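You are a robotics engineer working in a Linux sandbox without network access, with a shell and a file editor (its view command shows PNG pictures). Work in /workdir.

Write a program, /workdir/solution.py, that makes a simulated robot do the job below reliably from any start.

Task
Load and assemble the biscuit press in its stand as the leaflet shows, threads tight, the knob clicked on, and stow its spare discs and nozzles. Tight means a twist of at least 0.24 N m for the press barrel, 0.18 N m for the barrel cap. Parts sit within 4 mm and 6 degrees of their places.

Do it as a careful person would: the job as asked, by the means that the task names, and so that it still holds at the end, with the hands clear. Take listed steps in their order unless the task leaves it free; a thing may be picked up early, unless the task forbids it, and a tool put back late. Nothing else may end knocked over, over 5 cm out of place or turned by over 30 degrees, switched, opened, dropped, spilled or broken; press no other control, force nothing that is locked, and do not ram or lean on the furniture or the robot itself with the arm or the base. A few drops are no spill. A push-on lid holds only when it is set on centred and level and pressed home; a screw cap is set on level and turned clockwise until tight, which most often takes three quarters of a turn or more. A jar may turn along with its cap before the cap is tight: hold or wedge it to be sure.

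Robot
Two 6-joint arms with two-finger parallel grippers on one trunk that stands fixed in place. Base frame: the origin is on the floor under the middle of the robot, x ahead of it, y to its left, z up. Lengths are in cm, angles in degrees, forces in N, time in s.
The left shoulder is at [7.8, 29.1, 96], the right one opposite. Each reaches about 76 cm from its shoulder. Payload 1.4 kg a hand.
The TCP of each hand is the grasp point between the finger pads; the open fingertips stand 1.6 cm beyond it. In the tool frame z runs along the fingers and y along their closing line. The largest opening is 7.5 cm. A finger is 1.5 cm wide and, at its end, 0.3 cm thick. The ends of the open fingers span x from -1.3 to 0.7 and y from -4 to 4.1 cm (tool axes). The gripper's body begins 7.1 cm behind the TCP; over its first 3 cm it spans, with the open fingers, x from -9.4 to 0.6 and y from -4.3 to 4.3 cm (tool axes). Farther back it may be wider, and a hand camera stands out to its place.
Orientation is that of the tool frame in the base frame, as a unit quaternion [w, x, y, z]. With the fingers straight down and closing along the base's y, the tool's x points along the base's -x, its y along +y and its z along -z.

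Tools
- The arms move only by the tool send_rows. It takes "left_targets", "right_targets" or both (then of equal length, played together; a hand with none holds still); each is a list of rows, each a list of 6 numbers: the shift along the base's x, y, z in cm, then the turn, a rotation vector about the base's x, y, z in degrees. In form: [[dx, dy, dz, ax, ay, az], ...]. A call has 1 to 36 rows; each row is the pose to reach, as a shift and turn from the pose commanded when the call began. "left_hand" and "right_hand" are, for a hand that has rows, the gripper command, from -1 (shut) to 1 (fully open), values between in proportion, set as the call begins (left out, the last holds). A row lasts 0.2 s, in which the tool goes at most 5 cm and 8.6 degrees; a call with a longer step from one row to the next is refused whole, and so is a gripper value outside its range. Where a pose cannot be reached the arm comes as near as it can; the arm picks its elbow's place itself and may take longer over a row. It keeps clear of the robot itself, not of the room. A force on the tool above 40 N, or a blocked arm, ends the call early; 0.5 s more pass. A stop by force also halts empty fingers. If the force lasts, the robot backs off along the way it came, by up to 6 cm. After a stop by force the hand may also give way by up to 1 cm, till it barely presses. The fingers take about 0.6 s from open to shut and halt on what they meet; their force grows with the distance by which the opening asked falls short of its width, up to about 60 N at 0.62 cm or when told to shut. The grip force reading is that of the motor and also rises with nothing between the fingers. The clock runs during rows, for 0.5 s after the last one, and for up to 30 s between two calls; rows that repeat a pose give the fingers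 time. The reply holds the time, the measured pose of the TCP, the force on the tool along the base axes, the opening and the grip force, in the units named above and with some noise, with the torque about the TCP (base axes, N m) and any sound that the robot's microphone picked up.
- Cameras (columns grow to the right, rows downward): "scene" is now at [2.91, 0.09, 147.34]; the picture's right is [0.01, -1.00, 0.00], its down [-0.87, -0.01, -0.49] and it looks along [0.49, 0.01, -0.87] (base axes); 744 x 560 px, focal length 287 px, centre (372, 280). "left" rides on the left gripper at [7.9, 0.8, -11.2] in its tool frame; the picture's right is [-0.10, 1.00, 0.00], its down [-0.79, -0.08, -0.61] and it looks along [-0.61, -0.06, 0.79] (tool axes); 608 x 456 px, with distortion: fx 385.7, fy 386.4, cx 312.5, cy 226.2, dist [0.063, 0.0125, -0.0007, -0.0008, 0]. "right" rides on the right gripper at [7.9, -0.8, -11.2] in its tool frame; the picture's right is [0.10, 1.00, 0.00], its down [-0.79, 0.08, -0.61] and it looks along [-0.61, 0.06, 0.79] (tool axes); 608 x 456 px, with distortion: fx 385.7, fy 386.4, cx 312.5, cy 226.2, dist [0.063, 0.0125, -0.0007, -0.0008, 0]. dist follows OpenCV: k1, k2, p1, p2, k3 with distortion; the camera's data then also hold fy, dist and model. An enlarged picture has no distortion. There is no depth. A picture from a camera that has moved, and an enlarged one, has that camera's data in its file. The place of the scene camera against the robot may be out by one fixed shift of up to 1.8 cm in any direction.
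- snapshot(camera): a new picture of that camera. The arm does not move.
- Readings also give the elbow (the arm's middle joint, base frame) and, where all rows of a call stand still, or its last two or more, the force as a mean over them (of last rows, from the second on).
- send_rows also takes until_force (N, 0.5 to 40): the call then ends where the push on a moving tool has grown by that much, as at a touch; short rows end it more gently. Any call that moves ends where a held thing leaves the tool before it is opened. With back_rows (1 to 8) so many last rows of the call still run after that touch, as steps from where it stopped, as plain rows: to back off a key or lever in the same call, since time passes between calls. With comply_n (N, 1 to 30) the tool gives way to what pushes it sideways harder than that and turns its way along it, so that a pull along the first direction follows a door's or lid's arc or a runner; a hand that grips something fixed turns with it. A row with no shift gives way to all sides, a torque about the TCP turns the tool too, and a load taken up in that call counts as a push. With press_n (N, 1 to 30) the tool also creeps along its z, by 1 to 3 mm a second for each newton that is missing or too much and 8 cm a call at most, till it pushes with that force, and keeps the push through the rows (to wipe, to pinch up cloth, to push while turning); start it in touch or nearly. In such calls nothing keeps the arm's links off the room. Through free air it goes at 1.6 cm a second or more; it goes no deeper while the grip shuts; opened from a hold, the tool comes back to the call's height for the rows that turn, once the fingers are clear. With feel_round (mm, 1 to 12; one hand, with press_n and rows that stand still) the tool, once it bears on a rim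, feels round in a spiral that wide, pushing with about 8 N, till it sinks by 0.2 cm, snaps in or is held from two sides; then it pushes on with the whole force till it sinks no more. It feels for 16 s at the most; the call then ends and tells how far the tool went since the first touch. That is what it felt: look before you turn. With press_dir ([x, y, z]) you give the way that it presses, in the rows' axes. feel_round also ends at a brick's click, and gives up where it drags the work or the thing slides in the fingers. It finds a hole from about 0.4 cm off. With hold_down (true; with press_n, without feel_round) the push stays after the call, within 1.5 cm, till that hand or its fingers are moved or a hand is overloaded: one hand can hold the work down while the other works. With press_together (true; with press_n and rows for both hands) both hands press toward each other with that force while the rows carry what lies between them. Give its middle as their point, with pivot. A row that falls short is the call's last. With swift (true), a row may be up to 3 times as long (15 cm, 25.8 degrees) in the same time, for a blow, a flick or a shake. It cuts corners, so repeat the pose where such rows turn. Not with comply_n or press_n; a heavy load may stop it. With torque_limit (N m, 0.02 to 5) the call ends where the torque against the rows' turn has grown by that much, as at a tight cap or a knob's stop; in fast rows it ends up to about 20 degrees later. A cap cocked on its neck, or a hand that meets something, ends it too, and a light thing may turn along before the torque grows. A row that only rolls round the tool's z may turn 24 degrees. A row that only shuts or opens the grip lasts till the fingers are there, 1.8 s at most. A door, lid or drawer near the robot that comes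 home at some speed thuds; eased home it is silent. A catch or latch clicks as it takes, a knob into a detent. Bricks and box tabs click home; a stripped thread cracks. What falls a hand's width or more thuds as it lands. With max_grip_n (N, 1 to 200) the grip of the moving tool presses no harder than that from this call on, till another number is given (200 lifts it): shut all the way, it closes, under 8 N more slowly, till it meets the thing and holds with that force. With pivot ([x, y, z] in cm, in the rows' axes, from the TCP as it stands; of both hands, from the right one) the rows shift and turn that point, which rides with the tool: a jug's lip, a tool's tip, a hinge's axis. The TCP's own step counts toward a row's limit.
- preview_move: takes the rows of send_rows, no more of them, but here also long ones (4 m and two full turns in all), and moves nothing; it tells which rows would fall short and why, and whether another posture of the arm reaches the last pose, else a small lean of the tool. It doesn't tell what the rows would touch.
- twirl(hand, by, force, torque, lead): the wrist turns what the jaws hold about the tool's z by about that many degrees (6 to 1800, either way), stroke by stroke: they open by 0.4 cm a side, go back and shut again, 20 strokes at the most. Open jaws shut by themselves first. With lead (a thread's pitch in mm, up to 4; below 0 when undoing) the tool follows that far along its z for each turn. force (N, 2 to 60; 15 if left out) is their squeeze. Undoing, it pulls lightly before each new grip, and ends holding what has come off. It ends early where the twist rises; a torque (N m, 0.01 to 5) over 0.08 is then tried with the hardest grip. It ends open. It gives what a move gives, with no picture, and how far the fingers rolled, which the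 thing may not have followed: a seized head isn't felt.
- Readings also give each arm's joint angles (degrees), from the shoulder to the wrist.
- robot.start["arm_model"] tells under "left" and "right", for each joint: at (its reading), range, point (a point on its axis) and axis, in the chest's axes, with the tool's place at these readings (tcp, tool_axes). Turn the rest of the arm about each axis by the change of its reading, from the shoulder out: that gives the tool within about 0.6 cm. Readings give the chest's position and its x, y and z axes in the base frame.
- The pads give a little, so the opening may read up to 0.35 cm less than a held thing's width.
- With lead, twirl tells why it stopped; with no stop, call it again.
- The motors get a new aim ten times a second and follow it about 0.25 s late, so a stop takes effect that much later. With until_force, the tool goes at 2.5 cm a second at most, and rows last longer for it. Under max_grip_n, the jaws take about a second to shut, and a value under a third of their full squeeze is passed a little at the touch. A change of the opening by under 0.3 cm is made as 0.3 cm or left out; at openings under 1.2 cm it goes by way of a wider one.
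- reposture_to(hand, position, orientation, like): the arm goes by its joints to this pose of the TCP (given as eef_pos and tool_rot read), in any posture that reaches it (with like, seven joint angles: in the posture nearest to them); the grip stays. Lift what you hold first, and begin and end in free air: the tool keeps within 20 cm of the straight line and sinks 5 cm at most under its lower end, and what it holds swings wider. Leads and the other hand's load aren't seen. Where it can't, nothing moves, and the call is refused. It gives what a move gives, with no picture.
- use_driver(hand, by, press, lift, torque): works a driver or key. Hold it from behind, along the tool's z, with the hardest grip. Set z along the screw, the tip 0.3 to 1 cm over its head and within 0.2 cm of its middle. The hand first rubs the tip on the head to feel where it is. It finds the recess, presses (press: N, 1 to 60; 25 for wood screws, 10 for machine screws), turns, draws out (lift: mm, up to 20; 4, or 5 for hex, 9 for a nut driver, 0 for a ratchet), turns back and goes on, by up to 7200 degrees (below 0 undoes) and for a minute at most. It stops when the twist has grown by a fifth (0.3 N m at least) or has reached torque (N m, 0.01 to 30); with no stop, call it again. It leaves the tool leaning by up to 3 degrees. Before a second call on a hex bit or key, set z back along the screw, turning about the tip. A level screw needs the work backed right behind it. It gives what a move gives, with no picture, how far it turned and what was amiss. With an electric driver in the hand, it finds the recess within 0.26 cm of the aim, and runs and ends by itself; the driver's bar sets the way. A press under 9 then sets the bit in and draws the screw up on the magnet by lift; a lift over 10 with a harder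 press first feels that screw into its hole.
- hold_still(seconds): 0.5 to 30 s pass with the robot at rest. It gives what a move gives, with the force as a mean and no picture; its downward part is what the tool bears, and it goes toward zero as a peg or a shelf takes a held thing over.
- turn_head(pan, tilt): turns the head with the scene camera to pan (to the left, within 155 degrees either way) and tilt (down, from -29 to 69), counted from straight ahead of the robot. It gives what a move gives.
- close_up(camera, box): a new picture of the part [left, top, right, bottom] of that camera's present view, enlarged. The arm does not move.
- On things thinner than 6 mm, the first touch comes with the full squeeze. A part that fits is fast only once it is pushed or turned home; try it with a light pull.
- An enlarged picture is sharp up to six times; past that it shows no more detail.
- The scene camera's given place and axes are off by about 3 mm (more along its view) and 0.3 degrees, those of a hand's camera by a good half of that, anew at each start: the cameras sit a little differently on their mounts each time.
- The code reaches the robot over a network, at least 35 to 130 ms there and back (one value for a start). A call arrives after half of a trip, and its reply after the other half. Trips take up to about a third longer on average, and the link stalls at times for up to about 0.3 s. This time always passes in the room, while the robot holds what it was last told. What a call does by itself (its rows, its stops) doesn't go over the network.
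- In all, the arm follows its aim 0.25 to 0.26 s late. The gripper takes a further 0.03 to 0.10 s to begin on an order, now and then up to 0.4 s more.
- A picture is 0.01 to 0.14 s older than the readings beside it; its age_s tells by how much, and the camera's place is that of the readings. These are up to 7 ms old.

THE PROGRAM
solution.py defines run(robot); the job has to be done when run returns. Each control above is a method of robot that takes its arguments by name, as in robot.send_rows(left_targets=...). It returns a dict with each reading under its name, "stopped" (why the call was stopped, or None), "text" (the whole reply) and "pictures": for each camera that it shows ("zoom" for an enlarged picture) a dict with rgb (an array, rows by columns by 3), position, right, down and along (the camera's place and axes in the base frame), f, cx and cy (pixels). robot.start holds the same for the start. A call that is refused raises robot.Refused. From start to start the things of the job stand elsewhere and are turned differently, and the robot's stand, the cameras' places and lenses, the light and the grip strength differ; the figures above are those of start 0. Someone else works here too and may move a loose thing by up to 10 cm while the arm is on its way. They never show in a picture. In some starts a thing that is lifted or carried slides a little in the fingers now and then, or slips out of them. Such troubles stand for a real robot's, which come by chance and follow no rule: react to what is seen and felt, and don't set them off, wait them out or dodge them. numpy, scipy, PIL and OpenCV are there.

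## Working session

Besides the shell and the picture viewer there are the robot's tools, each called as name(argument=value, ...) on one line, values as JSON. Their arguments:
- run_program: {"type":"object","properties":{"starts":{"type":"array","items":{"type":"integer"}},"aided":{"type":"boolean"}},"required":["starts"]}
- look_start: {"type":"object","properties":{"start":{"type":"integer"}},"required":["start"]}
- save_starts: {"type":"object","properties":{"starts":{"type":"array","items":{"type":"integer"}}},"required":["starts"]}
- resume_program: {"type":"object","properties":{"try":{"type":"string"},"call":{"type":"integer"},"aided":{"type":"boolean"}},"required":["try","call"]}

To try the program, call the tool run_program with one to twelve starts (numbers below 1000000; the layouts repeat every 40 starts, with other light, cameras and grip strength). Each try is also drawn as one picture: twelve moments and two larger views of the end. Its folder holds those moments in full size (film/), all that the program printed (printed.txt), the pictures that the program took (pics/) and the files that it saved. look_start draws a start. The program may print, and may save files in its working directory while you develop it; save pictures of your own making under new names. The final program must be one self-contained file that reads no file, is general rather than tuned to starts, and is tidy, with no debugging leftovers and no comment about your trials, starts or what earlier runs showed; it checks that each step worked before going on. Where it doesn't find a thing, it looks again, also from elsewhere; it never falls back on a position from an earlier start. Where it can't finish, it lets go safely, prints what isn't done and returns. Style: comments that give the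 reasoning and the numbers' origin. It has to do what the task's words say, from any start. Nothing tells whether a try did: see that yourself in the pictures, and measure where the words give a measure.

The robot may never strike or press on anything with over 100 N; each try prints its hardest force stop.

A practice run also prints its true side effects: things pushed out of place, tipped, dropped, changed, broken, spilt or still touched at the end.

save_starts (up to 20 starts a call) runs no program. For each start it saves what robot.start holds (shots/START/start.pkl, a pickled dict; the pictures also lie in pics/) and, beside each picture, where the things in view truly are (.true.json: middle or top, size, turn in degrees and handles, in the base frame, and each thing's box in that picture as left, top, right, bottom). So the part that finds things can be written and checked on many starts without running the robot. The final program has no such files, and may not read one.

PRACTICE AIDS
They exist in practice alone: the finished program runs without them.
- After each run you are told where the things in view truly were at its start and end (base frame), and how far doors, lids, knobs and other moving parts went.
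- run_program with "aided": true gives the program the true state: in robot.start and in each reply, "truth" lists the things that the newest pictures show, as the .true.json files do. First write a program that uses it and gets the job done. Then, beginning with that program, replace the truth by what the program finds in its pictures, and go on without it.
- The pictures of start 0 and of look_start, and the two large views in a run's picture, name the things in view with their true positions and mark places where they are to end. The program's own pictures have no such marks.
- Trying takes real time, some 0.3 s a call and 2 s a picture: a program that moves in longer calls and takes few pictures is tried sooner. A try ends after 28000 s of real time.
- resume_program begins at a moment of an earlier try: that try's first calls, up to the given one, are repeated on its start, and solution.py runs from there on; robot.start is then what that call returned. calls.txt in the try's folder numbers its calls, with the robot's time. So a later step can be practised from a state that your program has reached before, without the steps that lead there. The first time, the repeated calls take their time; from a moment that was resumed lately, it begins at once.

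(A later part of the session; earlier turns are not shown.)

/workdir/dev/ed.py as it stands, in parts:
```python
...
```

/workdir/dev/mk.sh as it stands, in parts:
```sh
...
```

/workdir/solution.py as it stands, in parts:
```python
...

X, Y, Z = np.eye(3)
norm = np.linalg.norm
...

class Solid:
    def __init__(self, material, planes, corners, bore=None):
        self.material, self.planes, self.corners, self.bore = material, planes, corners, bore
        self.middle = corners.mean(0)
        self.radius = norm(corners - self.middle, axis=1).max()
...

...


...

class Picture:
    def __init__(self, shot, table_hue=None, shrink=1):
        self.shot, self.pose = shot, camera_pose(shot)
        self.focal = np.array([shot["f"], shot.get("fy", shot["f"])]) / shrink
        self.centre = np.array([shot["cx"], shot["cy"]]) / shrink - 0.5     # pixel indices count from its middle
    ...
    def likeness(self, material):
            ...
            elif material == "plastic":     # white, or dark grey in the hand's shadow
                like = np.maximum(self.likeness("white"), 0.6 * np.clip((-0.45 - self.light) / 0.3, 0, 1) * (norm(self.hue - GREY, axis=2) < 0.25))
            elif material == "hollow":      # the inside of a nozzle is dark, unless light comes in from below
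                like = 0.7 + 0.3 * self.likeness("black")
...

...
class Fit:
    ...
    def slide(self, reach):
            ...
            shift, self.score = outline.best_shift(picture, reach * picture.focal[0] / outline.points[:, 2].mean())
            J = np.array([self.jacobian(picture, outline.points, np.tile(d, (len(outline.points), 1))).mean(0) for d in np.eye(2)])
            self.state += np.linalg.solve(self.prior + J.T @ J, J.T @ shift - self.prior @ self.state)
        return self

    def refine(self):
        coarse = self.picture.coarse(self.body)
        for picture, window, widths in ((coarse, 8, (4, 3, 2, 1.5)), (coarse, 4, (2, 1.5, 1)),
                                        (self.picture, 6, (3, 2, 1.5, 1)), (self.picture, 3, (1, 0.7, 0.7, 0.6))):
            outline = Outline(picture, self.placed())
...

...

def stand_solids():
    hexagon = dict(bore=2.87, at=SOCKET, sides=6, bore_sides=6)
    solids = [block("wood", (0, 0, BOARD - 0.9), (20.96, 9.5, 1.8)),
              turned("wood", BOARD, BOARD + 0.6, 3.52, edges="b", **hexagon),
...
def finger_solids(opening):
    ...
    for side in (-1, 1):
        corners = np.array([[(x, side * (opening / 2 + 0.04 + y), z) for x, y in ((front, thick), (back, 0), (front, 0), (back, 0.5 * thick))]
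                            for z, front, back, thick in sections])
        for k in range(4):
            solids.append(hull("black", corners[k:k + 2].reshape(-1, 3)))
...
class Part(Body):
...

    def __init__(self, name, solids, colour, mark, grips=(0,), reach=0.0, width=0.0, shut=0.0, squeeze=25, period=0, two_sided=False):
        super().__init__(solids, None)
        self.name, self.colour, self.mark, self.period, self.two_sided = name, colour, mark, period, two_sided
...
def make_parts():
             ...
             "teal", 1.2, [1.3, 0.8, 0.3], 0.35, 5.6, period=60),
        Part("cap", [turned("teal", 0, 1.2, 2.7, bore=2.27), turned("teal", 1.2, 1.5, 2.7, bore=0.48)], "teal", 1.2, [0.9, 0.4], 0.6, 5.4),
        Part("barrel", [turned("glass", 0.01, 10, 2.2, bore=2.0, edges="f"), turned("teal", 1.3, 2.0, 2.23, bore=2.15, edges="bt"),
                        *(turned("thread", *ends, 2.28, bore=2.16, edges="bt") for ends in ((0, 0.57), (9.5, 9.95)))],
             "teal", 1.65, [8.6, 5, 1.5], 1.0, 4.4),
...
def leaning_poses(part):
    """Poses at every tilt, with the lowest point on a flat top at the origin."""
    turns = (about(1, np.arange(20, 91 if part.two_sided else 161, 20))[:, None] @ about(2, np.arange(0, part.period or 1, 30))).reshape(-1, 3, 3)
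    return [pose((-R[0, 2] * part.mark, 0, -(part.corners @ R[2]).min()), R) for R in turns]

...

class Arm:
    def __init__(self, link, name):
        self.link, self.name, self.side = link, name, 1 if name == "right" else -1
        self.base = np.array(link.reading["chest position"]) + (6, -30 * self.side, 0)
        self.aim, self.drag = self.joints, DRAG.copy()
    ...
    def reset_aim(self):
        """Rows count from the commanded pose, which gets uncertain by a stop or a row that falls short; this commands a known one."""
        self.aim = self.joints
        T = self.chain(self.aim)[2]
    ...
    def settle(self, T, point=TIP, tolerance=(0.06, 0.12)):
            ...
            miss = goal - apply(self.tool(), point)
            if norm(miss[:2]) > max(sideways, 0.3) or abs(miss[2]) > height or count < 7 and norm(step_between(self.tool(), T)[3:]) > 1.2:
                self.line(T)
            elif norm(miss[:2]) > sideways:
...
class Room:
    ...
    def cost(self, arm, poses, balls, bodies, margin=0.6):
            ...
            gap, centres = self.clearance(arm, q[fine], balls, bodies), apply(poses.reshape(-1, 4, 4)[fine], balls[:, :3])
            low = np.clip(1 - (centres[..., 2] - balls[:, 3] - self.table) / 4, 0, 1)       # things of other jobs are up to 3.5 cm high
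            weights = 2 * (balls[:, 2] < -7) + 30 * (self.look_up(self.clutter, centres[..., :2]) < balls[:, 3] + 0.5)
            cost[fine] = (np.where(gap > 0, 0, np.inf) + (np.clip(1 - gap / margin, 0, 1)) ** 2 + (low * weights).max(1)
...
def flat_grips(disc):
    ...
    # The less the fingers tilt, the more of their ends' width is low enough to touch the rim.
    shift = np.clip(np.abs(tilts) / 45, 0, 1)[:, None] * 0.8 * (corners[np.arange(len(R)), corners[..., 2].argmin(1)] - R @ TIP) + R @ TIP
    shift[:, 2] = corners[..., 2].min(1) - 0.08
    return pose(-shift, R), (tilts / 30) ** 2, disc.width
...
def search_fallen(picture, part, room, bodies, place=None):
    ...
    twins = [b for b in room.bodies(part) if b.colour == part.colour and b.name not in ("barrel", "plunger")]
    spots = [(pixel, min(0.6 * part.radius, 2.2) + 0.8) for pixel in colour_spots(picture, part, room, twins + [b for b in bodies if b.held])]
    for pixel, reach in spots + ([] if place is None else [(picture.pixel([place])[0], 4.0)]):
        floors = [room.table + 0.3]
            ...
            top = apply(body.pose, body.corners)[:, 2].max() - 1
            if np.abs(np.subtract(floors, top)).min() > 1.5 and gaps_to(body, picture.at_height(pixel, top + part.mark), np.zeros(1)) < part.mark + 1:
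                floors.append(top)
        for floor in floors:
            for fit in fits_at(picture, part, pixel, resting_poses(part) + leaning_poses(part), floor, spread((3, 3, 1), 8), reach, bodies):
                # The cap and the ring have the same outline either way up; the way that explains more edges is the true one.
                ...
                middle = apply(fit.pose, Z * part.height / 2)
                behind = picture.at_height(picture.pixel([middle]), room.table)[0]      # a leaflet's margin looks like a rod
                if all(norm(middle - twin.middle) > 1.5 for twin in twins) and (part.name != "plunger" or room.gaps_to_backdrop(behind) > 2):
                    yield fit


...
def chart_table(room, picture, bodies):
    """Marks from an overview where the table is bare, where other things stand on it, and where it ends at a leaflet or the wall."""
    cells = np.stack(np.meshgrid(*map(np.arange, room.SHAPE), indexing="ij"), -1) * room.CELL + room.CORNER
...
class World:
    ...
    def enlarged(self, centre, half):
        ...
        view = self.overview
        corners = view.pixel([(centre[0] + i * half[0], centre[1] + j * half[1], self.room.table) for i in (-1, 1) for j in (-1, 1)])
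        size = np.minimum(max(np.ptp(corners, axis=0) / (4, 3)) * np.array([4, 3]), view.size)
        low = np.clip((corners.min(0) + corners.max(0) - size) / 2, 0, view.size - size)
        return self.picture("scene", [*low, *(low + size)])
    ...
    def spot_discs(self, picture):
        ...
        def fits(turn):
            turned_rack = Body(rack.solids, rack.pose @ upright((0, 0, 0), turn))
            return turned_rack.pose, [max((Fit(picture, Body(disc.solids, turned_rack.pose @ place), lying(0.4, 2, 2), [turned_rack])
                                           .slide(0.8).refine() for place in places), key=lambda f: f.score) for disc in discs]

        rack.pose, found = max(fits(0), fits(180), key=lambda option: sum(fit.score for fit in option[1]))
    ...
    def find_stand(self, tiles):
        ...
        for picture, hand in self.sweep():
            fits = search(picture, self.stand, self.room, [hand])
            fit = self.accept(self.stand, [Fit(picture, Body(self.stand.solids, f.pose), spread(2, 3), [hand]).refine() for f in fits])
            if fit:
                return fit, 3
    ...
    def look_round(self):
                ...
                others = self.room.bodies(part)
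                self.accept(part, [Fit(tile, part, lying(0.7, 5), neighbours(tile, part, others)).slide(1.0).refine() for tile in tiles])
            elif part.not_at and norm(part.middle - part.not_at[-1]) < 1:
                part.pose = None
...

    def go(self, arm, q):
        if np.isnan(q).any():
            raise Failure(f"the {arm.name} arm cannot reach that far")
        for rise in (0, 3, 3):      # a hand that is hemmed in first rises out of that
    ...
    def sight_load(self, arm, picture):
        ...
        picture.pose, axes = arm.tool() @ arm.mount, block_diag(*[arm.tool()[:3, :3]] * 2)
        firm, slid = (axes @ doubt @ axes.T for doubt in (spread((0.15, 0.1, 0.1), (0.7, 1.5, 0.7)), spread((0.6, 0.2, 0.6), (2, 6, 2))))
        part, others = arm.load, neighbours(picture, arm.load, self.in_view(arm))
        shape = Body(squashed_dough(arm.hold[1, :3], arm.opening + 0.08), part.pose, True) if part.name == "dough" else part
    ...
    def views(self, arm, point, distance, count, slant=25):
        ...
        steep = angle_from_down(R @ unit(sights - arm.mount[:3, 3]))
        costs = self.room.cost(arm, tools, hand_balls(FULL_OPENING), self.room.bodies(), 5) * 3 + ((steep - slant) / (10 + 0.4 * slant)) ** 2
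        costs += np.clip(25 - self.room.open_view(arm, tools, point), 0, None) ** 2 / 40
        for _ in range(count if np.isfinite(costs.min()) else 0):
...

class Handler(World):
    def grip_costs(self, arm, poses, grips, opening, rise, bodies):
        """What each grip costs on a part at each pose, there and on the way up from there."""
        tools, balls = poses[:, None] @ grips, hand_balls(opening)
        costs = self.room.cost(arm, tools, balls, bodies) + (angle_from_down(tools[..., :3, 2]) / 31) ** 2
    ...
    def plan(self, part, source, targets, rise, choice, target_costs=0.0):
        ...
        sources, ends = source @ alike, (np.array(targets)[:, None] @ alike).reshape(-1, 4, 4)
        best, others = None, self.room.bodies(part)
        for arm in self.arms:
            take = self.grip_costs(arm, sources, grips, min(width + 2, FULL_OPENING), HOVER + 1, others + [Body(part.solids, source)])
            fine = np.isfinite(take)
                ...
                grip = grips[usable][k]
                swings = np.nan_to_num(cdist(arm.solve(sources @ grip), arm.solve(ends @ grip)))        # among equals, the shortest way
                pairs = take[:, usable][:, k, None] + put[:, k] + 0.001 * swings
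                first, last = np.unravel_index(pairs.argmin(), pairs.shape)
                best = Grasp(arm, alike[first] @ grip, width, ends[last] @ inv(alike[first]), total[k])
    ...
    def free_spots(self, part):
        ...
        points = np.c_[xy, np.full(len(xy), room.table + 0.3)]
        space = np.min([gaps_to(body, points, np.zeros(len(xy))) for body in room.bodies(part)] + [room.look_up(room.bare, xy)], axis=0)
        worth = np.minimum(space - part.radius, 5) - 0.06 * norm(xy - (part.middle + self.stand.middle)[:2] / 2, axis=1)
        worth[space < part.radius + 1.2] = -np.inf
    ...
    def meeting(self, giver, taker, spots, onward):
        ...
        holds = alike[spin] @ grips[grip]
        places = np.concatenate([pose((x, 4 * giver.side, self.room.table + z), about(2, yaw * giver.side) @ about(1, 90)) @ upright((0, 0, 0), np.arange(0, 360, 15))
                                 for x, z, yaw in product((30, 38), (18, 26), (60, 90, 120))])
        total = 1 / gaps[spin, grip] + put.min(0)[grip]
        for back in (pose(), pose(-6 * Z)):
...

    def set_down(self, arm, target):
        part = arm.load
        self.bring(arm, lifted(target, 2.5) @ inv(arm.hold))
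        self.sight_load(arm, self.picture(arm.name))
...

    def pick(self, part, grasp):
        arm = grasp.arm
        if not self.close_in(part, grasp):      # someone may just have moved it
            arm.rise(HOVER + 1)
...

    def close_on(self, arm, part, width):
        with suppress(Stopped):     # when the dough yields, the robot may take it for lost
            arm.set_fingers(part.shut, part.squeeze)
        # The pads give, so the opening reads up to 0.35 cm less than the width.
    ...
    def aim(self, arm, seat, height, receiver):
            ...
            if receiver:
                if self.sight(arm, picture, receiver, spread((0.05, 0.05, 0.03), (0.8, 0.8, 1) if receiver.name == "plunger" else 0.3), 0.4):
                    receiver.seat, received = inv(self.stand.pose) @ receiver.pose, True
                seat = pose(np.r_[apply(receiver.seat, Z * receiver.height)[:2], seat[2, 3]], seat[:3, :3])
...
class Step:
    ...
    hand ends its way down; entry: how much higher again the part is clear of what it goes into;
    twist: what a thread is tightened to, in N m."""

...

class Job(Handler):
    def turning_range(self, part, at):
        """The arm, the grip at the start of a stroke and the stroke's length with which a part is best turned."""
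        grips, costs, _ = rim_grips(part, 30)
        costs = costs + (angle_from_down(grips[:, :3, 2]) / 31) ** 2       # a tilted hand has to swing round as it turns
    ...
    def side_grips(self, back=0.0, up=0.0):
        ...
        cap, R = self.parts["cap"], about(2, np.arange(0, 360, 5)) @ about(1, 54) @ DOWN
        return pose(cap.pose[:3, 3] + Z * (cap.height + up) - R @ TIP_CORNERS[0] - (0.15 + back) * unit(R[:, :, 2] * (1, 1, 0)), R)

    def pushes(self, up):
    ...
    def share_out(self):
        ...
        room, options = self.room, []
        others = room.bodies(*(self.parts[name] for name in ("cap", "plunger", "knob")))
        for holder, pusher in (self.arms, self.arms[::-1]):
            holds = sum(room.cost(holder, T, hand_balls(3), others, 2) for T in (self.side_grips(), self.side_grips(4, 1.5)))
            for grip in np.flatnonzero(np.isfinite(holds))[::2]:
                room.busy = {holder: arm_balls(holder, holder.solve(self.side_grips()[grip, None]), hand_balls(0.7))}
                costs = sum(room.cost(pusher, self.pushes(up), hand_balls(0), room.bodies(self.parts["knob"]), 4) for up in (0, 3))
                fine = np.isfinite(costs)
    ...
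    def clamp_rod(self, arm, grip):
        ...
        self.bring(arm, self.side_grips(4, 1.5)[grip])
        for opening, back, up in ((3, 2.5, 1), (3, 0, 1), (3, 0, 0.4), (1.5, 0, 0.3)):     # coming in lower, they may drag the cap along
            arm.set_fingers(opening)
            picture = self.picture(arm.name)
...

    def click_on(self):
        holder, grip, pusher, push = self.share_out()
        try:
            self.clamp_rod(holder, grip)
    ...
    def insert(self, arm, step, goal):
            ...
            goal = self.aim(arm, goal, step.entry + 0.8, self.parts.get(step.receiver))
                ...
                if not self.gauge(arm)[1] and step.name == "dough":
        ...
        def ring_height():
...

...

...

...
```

```bash
cd /workdir; cp -r src /tmp/src_089pre; cat > /tmp/e.py <<'EOF'
exec(open('/workdir/dev/ed.py').read())
sub('a','X, Y, Z = np.eye(3)','X, Z = np.eye(3)[[0, 2]]')
sub('b','''class Solid:
''','''class Solid:
    """planes and bore: rows (n, d) of the half spaces n.x <= d that bound the body and the hole through it."""

''')
sub('c','''class Picture:
''','''class Picture:
    """A camera's picture with its lens, its pose, and its colours measured against the table top."""

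''')
sub('c','''                like = np.maximum(self.likeness("white"), 0.6 * np.clip((-0.45 - self.light) / 0.3, 0, 1) * (norm(self.hue - GREY, axis=2) < 0.25))
''','''                shaded = np.clip((-0.45 - self.light) / 0.3, 0, 1) * (norm(self.hue - GREY, axis=2) < 0.25)
                like = np.maximum(self.likeness("white"), 0.6 * shaded)
''')
sub('c','''            J = np.array([self.jacobian(picture, outline.points, np.tile(d, (len(outline.points), 1))).mean(0) for d in np.eye(2)])
''','''            J = np.array([self.jacobian(picture, outline.points, np.tile(direction, (len(outline.points), 1))).mean(0)
                          for direction in np.eye(2)])
''')
sub('c','''    def refine(self):
''','''    def refine(self):
        """Draws the outline onto the picture's edges, from coarse to fine: each stage searches a window (pixels)
        across the outline, and trusts the edges in it within ever smaller widths."""
''')
sub('d','''        corners = np.array([[(x, side * (opening / 2 + 0.04 + y), z) for x, y in ((front, thick), (back, 0), (front, 0), (back, 0.5 * thick))]
''','''        corners = np.array([[(x, side * (opening / 2 + 0.04 + y), z)
                             for x, y in ((front, thick), (back, 0), (front, 0), (back, 0.5 * thick))]
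''')
sub('d','''shut=0.0, squeeze=25, period=0, two_sided=False):''','''shut=0.0, squeeze=25,
                 period=0, two_sided=False):''')
sub('d','''bore=0.48)], "teal", 1.2,''','''bore=0.48)],
             "teal", 1.2,''')
sub('d','''edges="f"), turned("teal", 1.3,''','''edges="f"),
                        turned("teal", 1.3,''')
sub('d','''    turns = (about(1, np.arange(20, 91 if part.two_sided else 161, 20))[:, None] @ about(2, np.arange(0, part.period or 1, 30))).reshape(-1, 3, 3)
''','''    tilts, spins = np.arange(20, 91 if part.two_sided else 161, 20), np.arange(0, part.period or 1, 30)
    turns = (about(1, tilts)[:, None] @ about(2, spins)).reshape(-1, 3, 3)
''')
sub('d','''def stand_solids():
''','''def stand_solids():
    """The stand, with its origin on the table under its middle and its x axis toward the pegs."""
''')
sub('e','''        """Rows count from the commanded pose, which gets uncertain by a stop or a row that falls short; this commands a known one."""
''','''        """Rows count from the commanded pose, which a stop or a row that falls short makes uncertain.
        This commands a known one."""
''')
sub('e','''            if norm(miss[:2]) > max(sideways, 0.3) or abs(miss[2]) > height or count < 7 and norm(step_between(self.tool(), T)[3:]) > 1.2:
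''','''            askew = count < 7 and norm(step_between(self.tool(), T)[3:]) > 1.2
            if norm(miss[:2]) > max(sideways, 0.3) or abs(miss[2]) > height or askew:
''')
sub('e','''class Arm:
''','''class Arm:
    """One arm: its kinematics, what its readings miss, what it holds, and its moves."""

''')
sub('f','''            low = np.clip(1 - (centres[..., 2] - balls[:, 3] - self.table) / 4, 0, 1)       # things of other jobs are up to 3.5 cm high
''','''            # The gripper's body should stay 4 cm above the table; over other jobs' things, which are nearly that high, all must.
            low = np.clip(1 - (centres[..., 2] - balls[:, 3] - self.table) / 4, 0, 1)
''')
sub('f','''    shift = np.clip(np.abs(tilts) / 45, 0, 1)[:, None] * 0.8 * (corners[np.arange(len(R)), corners[..., 2].argmin(1)] - R @ TIP) + R @ TIP
''','''    lowest = corners[np.arange(len(R)), corners[..., 2].argmin(1)]
    shift = R @ TIP + 0.8 * np.abs(tilts)[:, None] / 45 * (lowest - R @ TIP)
''')
sub('g','''    spots = [(pixel, min(0.6 * part.radius, 2.2) + 0.8) for pixel in colour_spots(picture, part, room, twins + [b for b in bodies if b.held])]
''','''    known, poses = twins + [b for b in bodies if b.held], resting_poses(part) + leaning_poses(part)
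    spots = [(pixel, min(0.6 * part.radius, 2.2) + 0.8) for pixel in colour_spots(picture, part, room, known)]
''')
sub('g','''            if np.abs(np.subtract(floors, top)).min() > 1.5 and gaps_to(body, picture.at_height(pixel, top + part.mark), np.zeros(1)) < part.mark + 1:
''','''            on_it = gaps_to(body, picture.at_height(pixel, top + part.mark), np.zeros(1)) < part.mark + 1
            if on_it and np.abs(np.subtract(floors, top)).min() > 1.5:
''')
sub('g','''fits_at(picture, part, pixel, resting_poses(part) + leaning_poses(part), floor,''','''fits_at(picture, part, pixel, poses, floor,''')
sub('g','''                behind = picture.at_height(picture.pixel([middle]), room.table)[0]      # a leaflet's margin looks like a rod
                if all(norm(middle - twin.middle) > 1.5 for twin in twins) and (part.name != "plunger" or room.gaps_to_backdrop(behind) > 2):
''','''                behind = picture.at_height(picture.pixel([middle]), room.table)[0]
                printed = part.name == "plunger" and room.gaps_to_backdrop(behind) <= 2     # a leaflet's margin looks like a rod
                if not printed and all(norm(middle - twin.middle) > 1.5 for twin in twins):
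''')
sub('g','''Marks from an overview where the table is bare, where other things stand on it, and where it ends at a leaflet or the wall.''','''Marks from an overview where the table is bare, where other things stand, and where it ends at a leaflet or the wall.''')
sub('h','''        corners = view.pixel([(centre[0] + i * half[0], centre[1] + j * half[1], self.room.table) for i in (-1, 1) for j in (-1, 1)])
''','''        corners = view.pixel([(centre[0] + i * half[0], centre[1] + j * half[1], self.room.table)
                              for i in (-1, 1) for j in (-1, 1)])
''')
sub('h','''            turned_rack = Body(rack.solids, rack.pose @ upright((0, 0, 0), turn))
            return turned_rack.pose, [max((Fit(picture, Body(disc.solids, turned_rack.pose @ place), lying(0.4, 2, 2), [turned_rack])
                                           .slide(0.8).refine() for place in places), key=lambda f: f.score) for disc in discs]
''','''            body = Body(rack.solids, rack.pose @ upright((0, 0, 0), turn))
            return body.pose, [max((Fit(picture, Body(disc.solids, body.pose @ place), lying(0.4, 2, 2), [body])
                                    .slide(0.8).refine() for place in places), key=lambda f: f.score) for disc in discs]
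''')
sub('h','''            fits = search(picture, self.stand, self.room, [hand])
            fit = self.accept(self.stand, [Fit(picture, Body(self.stand.solids, f.pose), spread(2, 3), [hand]).refine() for f in fits])
''','''            fit = self.accept(self.stand, [Fit(picture, Body(self.stand.solids, rough.pose), spread(2, 3), [hand]).refine()
                                           for rough in search(picture, self.stand, self.room, [hand])])
''')
sub('h','''.slide(1.0).refine() for tile in tiles])''','''.slide(1.0).refine()
                                   for tile in tiles])''')
sub('h','''        firm, slid = (axes @ doubt @ axes.T for doubt in (spread((0.15, 0.1, 0.1), (0.7, 1.5, 0.7)), spread((0.6, 0.2, 0.6), (2, 6, 2))))
''','''        firm = axes @ spread((0.15, 0.1, 0.1), (0.7, 1.5, 0.7)) @ axes.T
        slid = axes @ spread((0.6, 0.2, 0.6), (2, 6, 2)) @ axes.T
''')
sub('h','''        costs = self.room.cost(arm, tools, hand_balls(FULL_OPENING), self.room.bodies(), 5) * 3 + ((steep - slant) / (10 + 0.4 * slant)) ** 2
''','''        costs = 3 * self.room.cost(arm, tools, hand_balls(FULL_OPENING), self.room.bodies(), 5)
        costs += ((steep - slant) / (10 + 0.4 * slant)) ** 2
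''')
sub('h','''    def go(self, arm, q):
''','''    def go(self, arm, q):
        """Takes an arm to the joint angles q, round all that is in the way."""
''')
sub('i','''class Handler(World):
''','''class Handler(World):
    """Plans and makes the moves of single parts."""

''')
sub('i','''        best, others = None, self.room.bodies(part)
''','''        best, others, opening = None, self.room.bodies(part), min(width + 2, FULL_OPENING)
''')
sub('i','''grips, min(width + 2, FULL_OPENING), HOVER + 1, others''','''grips, opening, HOVER + 1, others''')
sub('i','''                swings = np.nan_to_num(cdist(arm.solve(sources @ grip), arm.solve(ends @ grip)))        # among equals, the shortest way
                pairs = take[:, usable][:, k, None] + put[:, k] + 0.001 * swings
''','''                swings = np.nan_to_num(cdist(arm.solve(sources @ grip), arm.solve(ends @ grip)))
                pairs = take[:, usable][:, k, None] + put[:, k] + 0.001 * swings        # among equals, the shortest way
''')
sub('i','''        space = np.min([gaps_to(body, points, np.zeros(len(xy))) for body in room.bodies(part)] + [room.look_up(room.bare, xy)], axis=0)
''','''        gaps = [gaps_to(body, points, np.zeros(len(xy))) for body in room.bodies(part)]
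        space = np.min(gaps + [room.look_up(room.bare, xy)], axis=0)
''')
sub('i','''about(1, 90)) @ upright((0, 0, 0), np.arange(0, 360, 15))
''','''about(1, 90))
                                 @ upright((0, 0, 0), np.arange(0, 360, 15))
''')
sub('i','''                if self.sight(arm, picture, receiver, spread((0.05, 0.05, 0.03), (0.8, 0.8, 1) if receiver.name == "plunger" else 0.3), 0.4):
''','''                lean = (0.8, 0.8, 1) if receiver.name == "plunger" else 0.3
                if self.sight(arm, picture, receiver, spread((0.05, 0.05, 0.03), lean), 0.4):
''')
sub('i','''    def set_down(self, arm, target):
''','''    def set_down(self, arm, target):
        """Stands the load on the table or the pedestal, and lets go."""
''')
sub('i','''    def pick(self, part, grasp):
''','''    def pick(self, part, grasp):
        """Takes a part in a planned grasp and lifts it."""
''')
sub('i','''    def close_on(self, arm, part, width):
''','''    def close_on(self, arm, part, width):
        """Shuts the fingers, and makes sure by their force and opening that they hold the part."""
''')
sub('j','''class Job(Handler):
''','''class Job(Handler):
    """The leaflet's steps, their checks, and what is done when one goes wrong."""

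''')
sub('j','''        return pose(cap.pose[:3, 3] + Z * (cap.height + up) - R @ TIP_CORNERS[0] - (0.15 + back) * unit(R[:, :, 2] * (1, 1, 0)), R)
''','''        inward = unit(R[:, :, 2] * (1, 1, 0))
        return pose(cap.pose[:3, 3] + Z * (cap.height + up) - R @ TIP_CORNERS[0] - (0.15 + back) * inward, R)
''')
sub('j','''        others = room.bodies(*(self.parts[name] for name in ("cap", "plunger", "knob")))
''','''        others = room.bodies(*(self.parts[name] for name in ("cap", "plunger", "knob")))
        below_knob = room.bodies(self.parts["knob"])
''')
sub('j','''hand_balls(0), room.bodies(self.parts["knob"]), 4)''','''hand_balls(0), below_knob, 4)''')
sub('j','''        for opening, back, up in ((3, 2.5, 1), (3, 0, 1), (3, 0, 0.4), (1.5, 0, 0.3)):     # coming in lower, they may drag the cap along
''','''        # The fingers come in 1 cm above the cap: any lower, and they may drag it along.
        for opening, back, up in ((3, 2.5, 1), (3, 0, 1), (3, 0, 0.4), (1.5, 0, 0.3)):
''')
sub('j','''            left = self.lower(arm, pose(spiral(count, 0.05)) @ self.stand.pose @ goal @ inv(arm.hold), step.rim, 0.08 + 0.015 * count)
''','''            target = pose(spiral(count, 0.05)) @ self.stand.pose @ goal
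            left = self.lower(arm, target @ inv(arm.hold), step.rim, 0.08 + 0.015 * count)
''')
sub('j','''            return track(picture, ring, spread((0.07, 0.07, 0.4), 0.3), neighbours(picture, ring, self.in_view(arm)), 0.4).pose[2, 3]
''','''            others = neighbours(picture, ring, self.in_view(arm))
            return track(picture, ring, spread((0.07, 0.07, 0.4), 0.3), others, 0.4).pose[2, 3]
''')
sub('j','''        red = cv2.morphologyEx((sample(picture.likeness("red"), grid) > 0.6).astype(np.uint8), cv2.MORPH_OPEN, np.ones((3, 3), np.uint8))
''','''        red = (sample(picture.likeness("red"), grid) > 0.6).astype(np.uint8)
        red = cv2.morphologyEx(red, cv2.MORPH_OPEN, np.ones((3, 3), np.uint8))
''')
sub('j','''            return part.pose if Fit(picture, part, EXACT, neighbours(picture, part, self.in_view(arm))).colour_share(0) > 0.72 else None
''','''            fit = Fit(picture, part, EXACT, neighbours(picture, part, self.in_view(arm)))
            return part.pose if fit.colour_share(0) > 0.72 else None
''')
sub('j','''                if norm(shift * (1, 1, 0.5 if part.name == "barrel" else 1)) < 0.4 and lean < 8:      # clear walls show their height poorly
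''','''                shift[2] *= 0.5 if part.name == "barrel" else 1     # clear walls show their height poorly
                if norm(shift) < 0.4 and lean < 8:
''')
sub('j','''            return pose(apply(ring.pose, Z * ring.height) + (up + 0.69 * np.abs(R[..., 2, :1])) * Z - R @ TIP, R).reshape(-1, 4, 4)
''','''            dip = np.abs(R[..., 2, :1]) * TIP_CORNERS[1, 0]      # of the fingertips' lower corners
            return pose(apply(ring.pose, Z * ring.height) + (up + dip) * Z - R @ TIP, R).reshape(-1, 4, 4)
''')
sub('j','''    def click_on(self):
''','''    def click_on(self):
        """Clicks the knob on: one hand holds the rod up while the other pushes."""
''')
sub('j','''    def put(self, step):
''','''    def put(self, step):
        """Takes a step's part to its place, lets go, and checks that it sits there."""
''')
sub('j','''    def carry_out(self, step):
''','''    def carry_out(self, step):
        """Does a step, or what is left of it."""
''')
sub('j','''# the foot has to come down within 0.1 cm, which it does every other time''','''# the foot has to come down within 0.1 cm, about as close as the camera can aim''')
EOF
python3 /tmp/e.py; dev/mk.sh; awk 'length>130{print FNR": "$0}' solution.py; grep -n '#' solution.py | grep -v -e '# ----' | sed 's/:.*# /: /' | cut -c1-150 | sed -n 1,200p
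```

```text
22: Geometry. Lengths are in cm and angles in degrees; a pose is a 4 x 4 matrix.
105: Shapes. A part is a list of solids; a solid is a convex body, perhaps with a
106: convex bore through it, and knows the edges that a camera can see of it.
218: Vision. A part's model is projected into a picture and moved until its edges
219: lie on edges of the picture that have the right colours on both sides.
222: Hue as (log R/G, log B/G) less that of the table top, which takes out the light's and the
223: camera's cast; then the spread toward grey, where glare and shade move it, and across that.
251: pixel indices count from its middle
302: polished steel takes on any colour that is near it
304: white, or dark grey in the hand's shadow
307: the inside of a nozzle is dark, unless light comes in from below
309: white ridges on clear plastic: lighter than all that is near them
317: as neutral as the black fingers, but far brighter
319: deep shade has no hue to go by
406: One ray to each point tells whether it is in sight; one to either side what borders on it.
418: A mere change of shading is a weaker clue than a change of colour.
549: a few pixels alone tell little
560: The things of the job. Sizes are measured from enlarged camera pictures. A
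561: part's z axis points up as it sits in the press; its origin is at its foot.
564: the stand's top face, above the table
620: The edges that stand out against the table as the hand's camera sees them.
637: how it lies on the table at the start
638: what it lies on, if that is not the table
639: its pose in the stand's frame, once it is in place
640: its middle before the head camera last looked for it
641: places where a close look did not find it
642: places where it may have fallen, still to be looked at
643: a body where it may still be, to keep clear of until it is found
644: whether its step of the leaflet is finished
679: Soft food keeps a dent from about 7 N on. A light grip comes out a newton or two harder than asked,
680: and far harder when the gripper reacts late; so the fingers are also told to stop where it takes about 7 N.
690: found by way of the dough and the drying block
722: Arms. Moves are planned in joint angles, because the joints' friction and the
723: errors of their readings both belong to single joints.
726: Link lengths and joint ranges as robot.start["arm_model"] gives them.
728: the middle of the motor that stands out ahead of the wrist
732: swung outward, clear of the head camera's view of the table
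733: Friction makes each joint stop this many degrees short of its aim, moving up and moving down.
735: N m for each degree that a joint trails its aim
737: midway between the fingertips' ends, in the tool frame
774: What the readings miss: an offset for each joint, a shift of the whole arm against the
775: head camera, and a small remainder that holds only near the posture of the last picture.
779: the part in the hand, and its pose in the tool frame
839: -- learning the errors from pictures --
858: -- moving --
864: A row may be 5 cm and 8.6 degrees long. A load is carried at half that speed, so it doesn't fly far if it slips.
901: in metres
963: if that takes long, less will do
988: Planning: how to hold a part, and how to get there without touching anything.
991: Balls (x, y, z, radius) that cover the hand in the tool frame, with a margin on all but the fingers.
999: The robot's mounting plate overhangs the table. Its front edge, underside and top, as preview_move shows them:
1001: the leaflets lean back by this much for each cm of height
1050: a map of the table top
1054: distance to the foot of the leaflets and the wall
1055: distance to the nearest spot that is not bare table
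1056: distance beyond the table's edge
1057: distance to the things of other jobs
1058: balls round an arm that stays at its work, by arm
1086: The robot keeps 0.5 cm between the hand and its own plate and shoulder, and judges that by the joints' aims.
1096: near full stretch the elbow has to turn far for the smallest move
1100: The gripper's body should stay 4 cm above the table; over other jobs' things, which are nearly that high, all must.
1139: closing along x, across the ring's flats
1143: The pads widen backward, so the middle of a deep grip lies behind the TCP.
1154: The less the fingers tilt, the more of their ends' width is low enough to touch the rim.
1173: Finding things: the head camera maps the table, the hand cameras look closely.
1176: a fit with a lower score shows something else
1177: the same for a find that more looks are to bear out
1178: the same for a fit that begins close to where the thing has to be
1179: only where the search begins: the stand's apparent size gives the true height
1222: it mirrors the table, so only its edges amid bare table give it away
1224: glare makes the pale table nearly white too
1227: What stands right before a leaflet blends with it on the map, hence the 3 cm of grace.
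1273: The cap and the ring have the same outline either way up; the way that explains more edges is the true one.
1278: a leaflet's margin looks like a rod
1295: sheer white counts only amid the table's green
1316: places where a search was unsure, and a closer look may tell
1327: -- the head camera --
1431: it may lie any way, which takes a close look to tell
1433: the plate hides what is nearer
1456: one picture shows a lean toward the camera poorly
1511: perhaps it has fallen over
1515: -- free moves --
1525: a hand that is hemmed in first rises out of that
1553: -- the hand cameras --
1618: between the fingers, ahead of their tips
1664: Handling: picking a part up, and setting it down or into its place.
1667: a hand stops this far above its work to look
1706: once shut
1717: among equals, the shortest way
1750: the pads square up a disc best by its faces
1752: A barrel that is held askew can't be set on its thread level enough.
1784: The taker's fingers have to pass between the giver's.
1812: to the other hand it is now a thing that stands in the room
1859: no view to measure by
1873: someone may just have moved it
1877: its rim is only 4 mm high, so the fingertips feel for what it lies on
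1884: when the dough yields, the robot may take it for lost
1886: The pads give, so the opening reads up to 0.35 cm less than the width.
1890: The pads centre the part between them.
1914: a stuck joint needs a longer pull
1928: its clear wall hardly shows from above
1960: The job.
1963: N. The loose stand turns along at 0.2 N m; each newton of a push from above adds 0.04 N m to that.
1964: degrees between two looks at the twist, which grows by 0.04 N m a degree once a thread is home
1975: where it rests before it is made fast
2002: a tilted hand has to swing round as it turns
2021: enough to tighten it twice over
2119: The fingers come in 1 cm above the cap: any lower, and they may drag it along.
2139: it takes about 19 N
2154: it has to come out sideways
2179: over so short a way a part may just have slid or tipped between the pads
2199: the foot has to come down within 0.1 cm, about as close as the camera can aim
2204: the socket is 0.6 cm deep
2208: The camera tells best in which direction the barrel's foot lies; the touch tells how far off.
2222: a hand that stops higher feels less
2238: it is dropped in, with the lower corners of the fingertips just above the rim
2274: the barrel's wall blurs its edges; its colour shows through the barrel's mouth
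2277: the barrel and the rod leave these little play
2297: clear walls show their height poorly
2315: of the fingertips' lower corners
2345: it may have landed on end right between the fingers
2361: the one part that no later one hides or locks in
2372: all of them, for the arms can keep clear only of what is known
```

```bash
cd /workdir; cat > /tmp/e.py <<'EOF'
exec(open('/workdir/dev/ed.py').read())
sub('j','''    twist: what a thread is tightened to, in N m."""''','''    twist: what a thread is tightened to, in N m: twice what the task asks, for friction blurs the reading by 0.1 N m;
    rim: the height above its end at which the part may catch; slack: how far short of its end it still counts as in."""''')
sub('j','''            except Failure as failure:
                failed = failed or''','''            except (Failure, ValueError, cv2.error) as failure:     # a picture that shows nothing of use can upset a fit
                failed = failed or''')
between('j','def run(robot):',None,'''def run(robot):
    job = Job(robot)
    try:
        job.survey()
        job.work()
    except Exception as error:      # whatever has gone wrong, the hands still have to let go
        print(f"Stopped early: {error}.")
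    try:
        job.free_hands()
        for arm in job.arms:
            job.park(arm)
    except Failure as failure:
        print(f"The hands are not clear: {failure}.")
    print(f"Not done: {', '.join(step.name for step in job.to_do())}." if job.to_do() else "The press is assembled.")
''')
EOF
python3 /tmp/e.py; dev/mk.sh; python3 dev/plans.py 0 5 28; tail -30 solution.py; rm -rf /tmp/src_089; cp -r src /tmp/src_089; cp solution.py /tmp/solution_089.py
```

```text
0 real l2 r2 l5+l0 (l180) l0 l1 l1 (l180) l1 (l) r1 r1 r1 r0 10s
5 real l1 r0 l8+l0 (l180) l0 l0 l0 (l180) l1 (l) r1 r1 r0 r4 9s
28 [by0 0.14] r2 r0 l8+r0 (r180) r0 r0 l5 (r180) l3 (l) r0R83 r0R83 r0 r1 10s
        """Does the leaflet's first open step, again and again, until none is left or one keeps going wrong."""
        mishaps, failed = Counter(), None
        while self.to_do():
            try:
                if failed:
                    self.recover(failed)
                failed = None
                self.carry_out(self.to_do()[0])
            except (Failure, ValueError, cv2.error) as failure:     # a picture that shows nothing of use can upset a fit
                failed = failed or self.to_do()[0]
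                mishaps[failed] += 1
                print(f"At the {failed.name}: {failure}.")
                if mishaps[failed] == 10:
                    return


def run(robot):
    job = Job(robot)
    try:
        job.survey()
        job.work()
    except Exception as error:      # whatever has gone wrong, the hands still have to let go
        print(f"Stopped early: {error}.")
    try:
        job.free_hands()
        for arm in job.arms:
            job.park(arm)
    except Failure as failure:
        print(f"The hands are not clear: {failure}.")
    print(f"Not done: {', '.join(step.name for step in job.to_do())}." if job.to_do() else "The press is assembled.")
```

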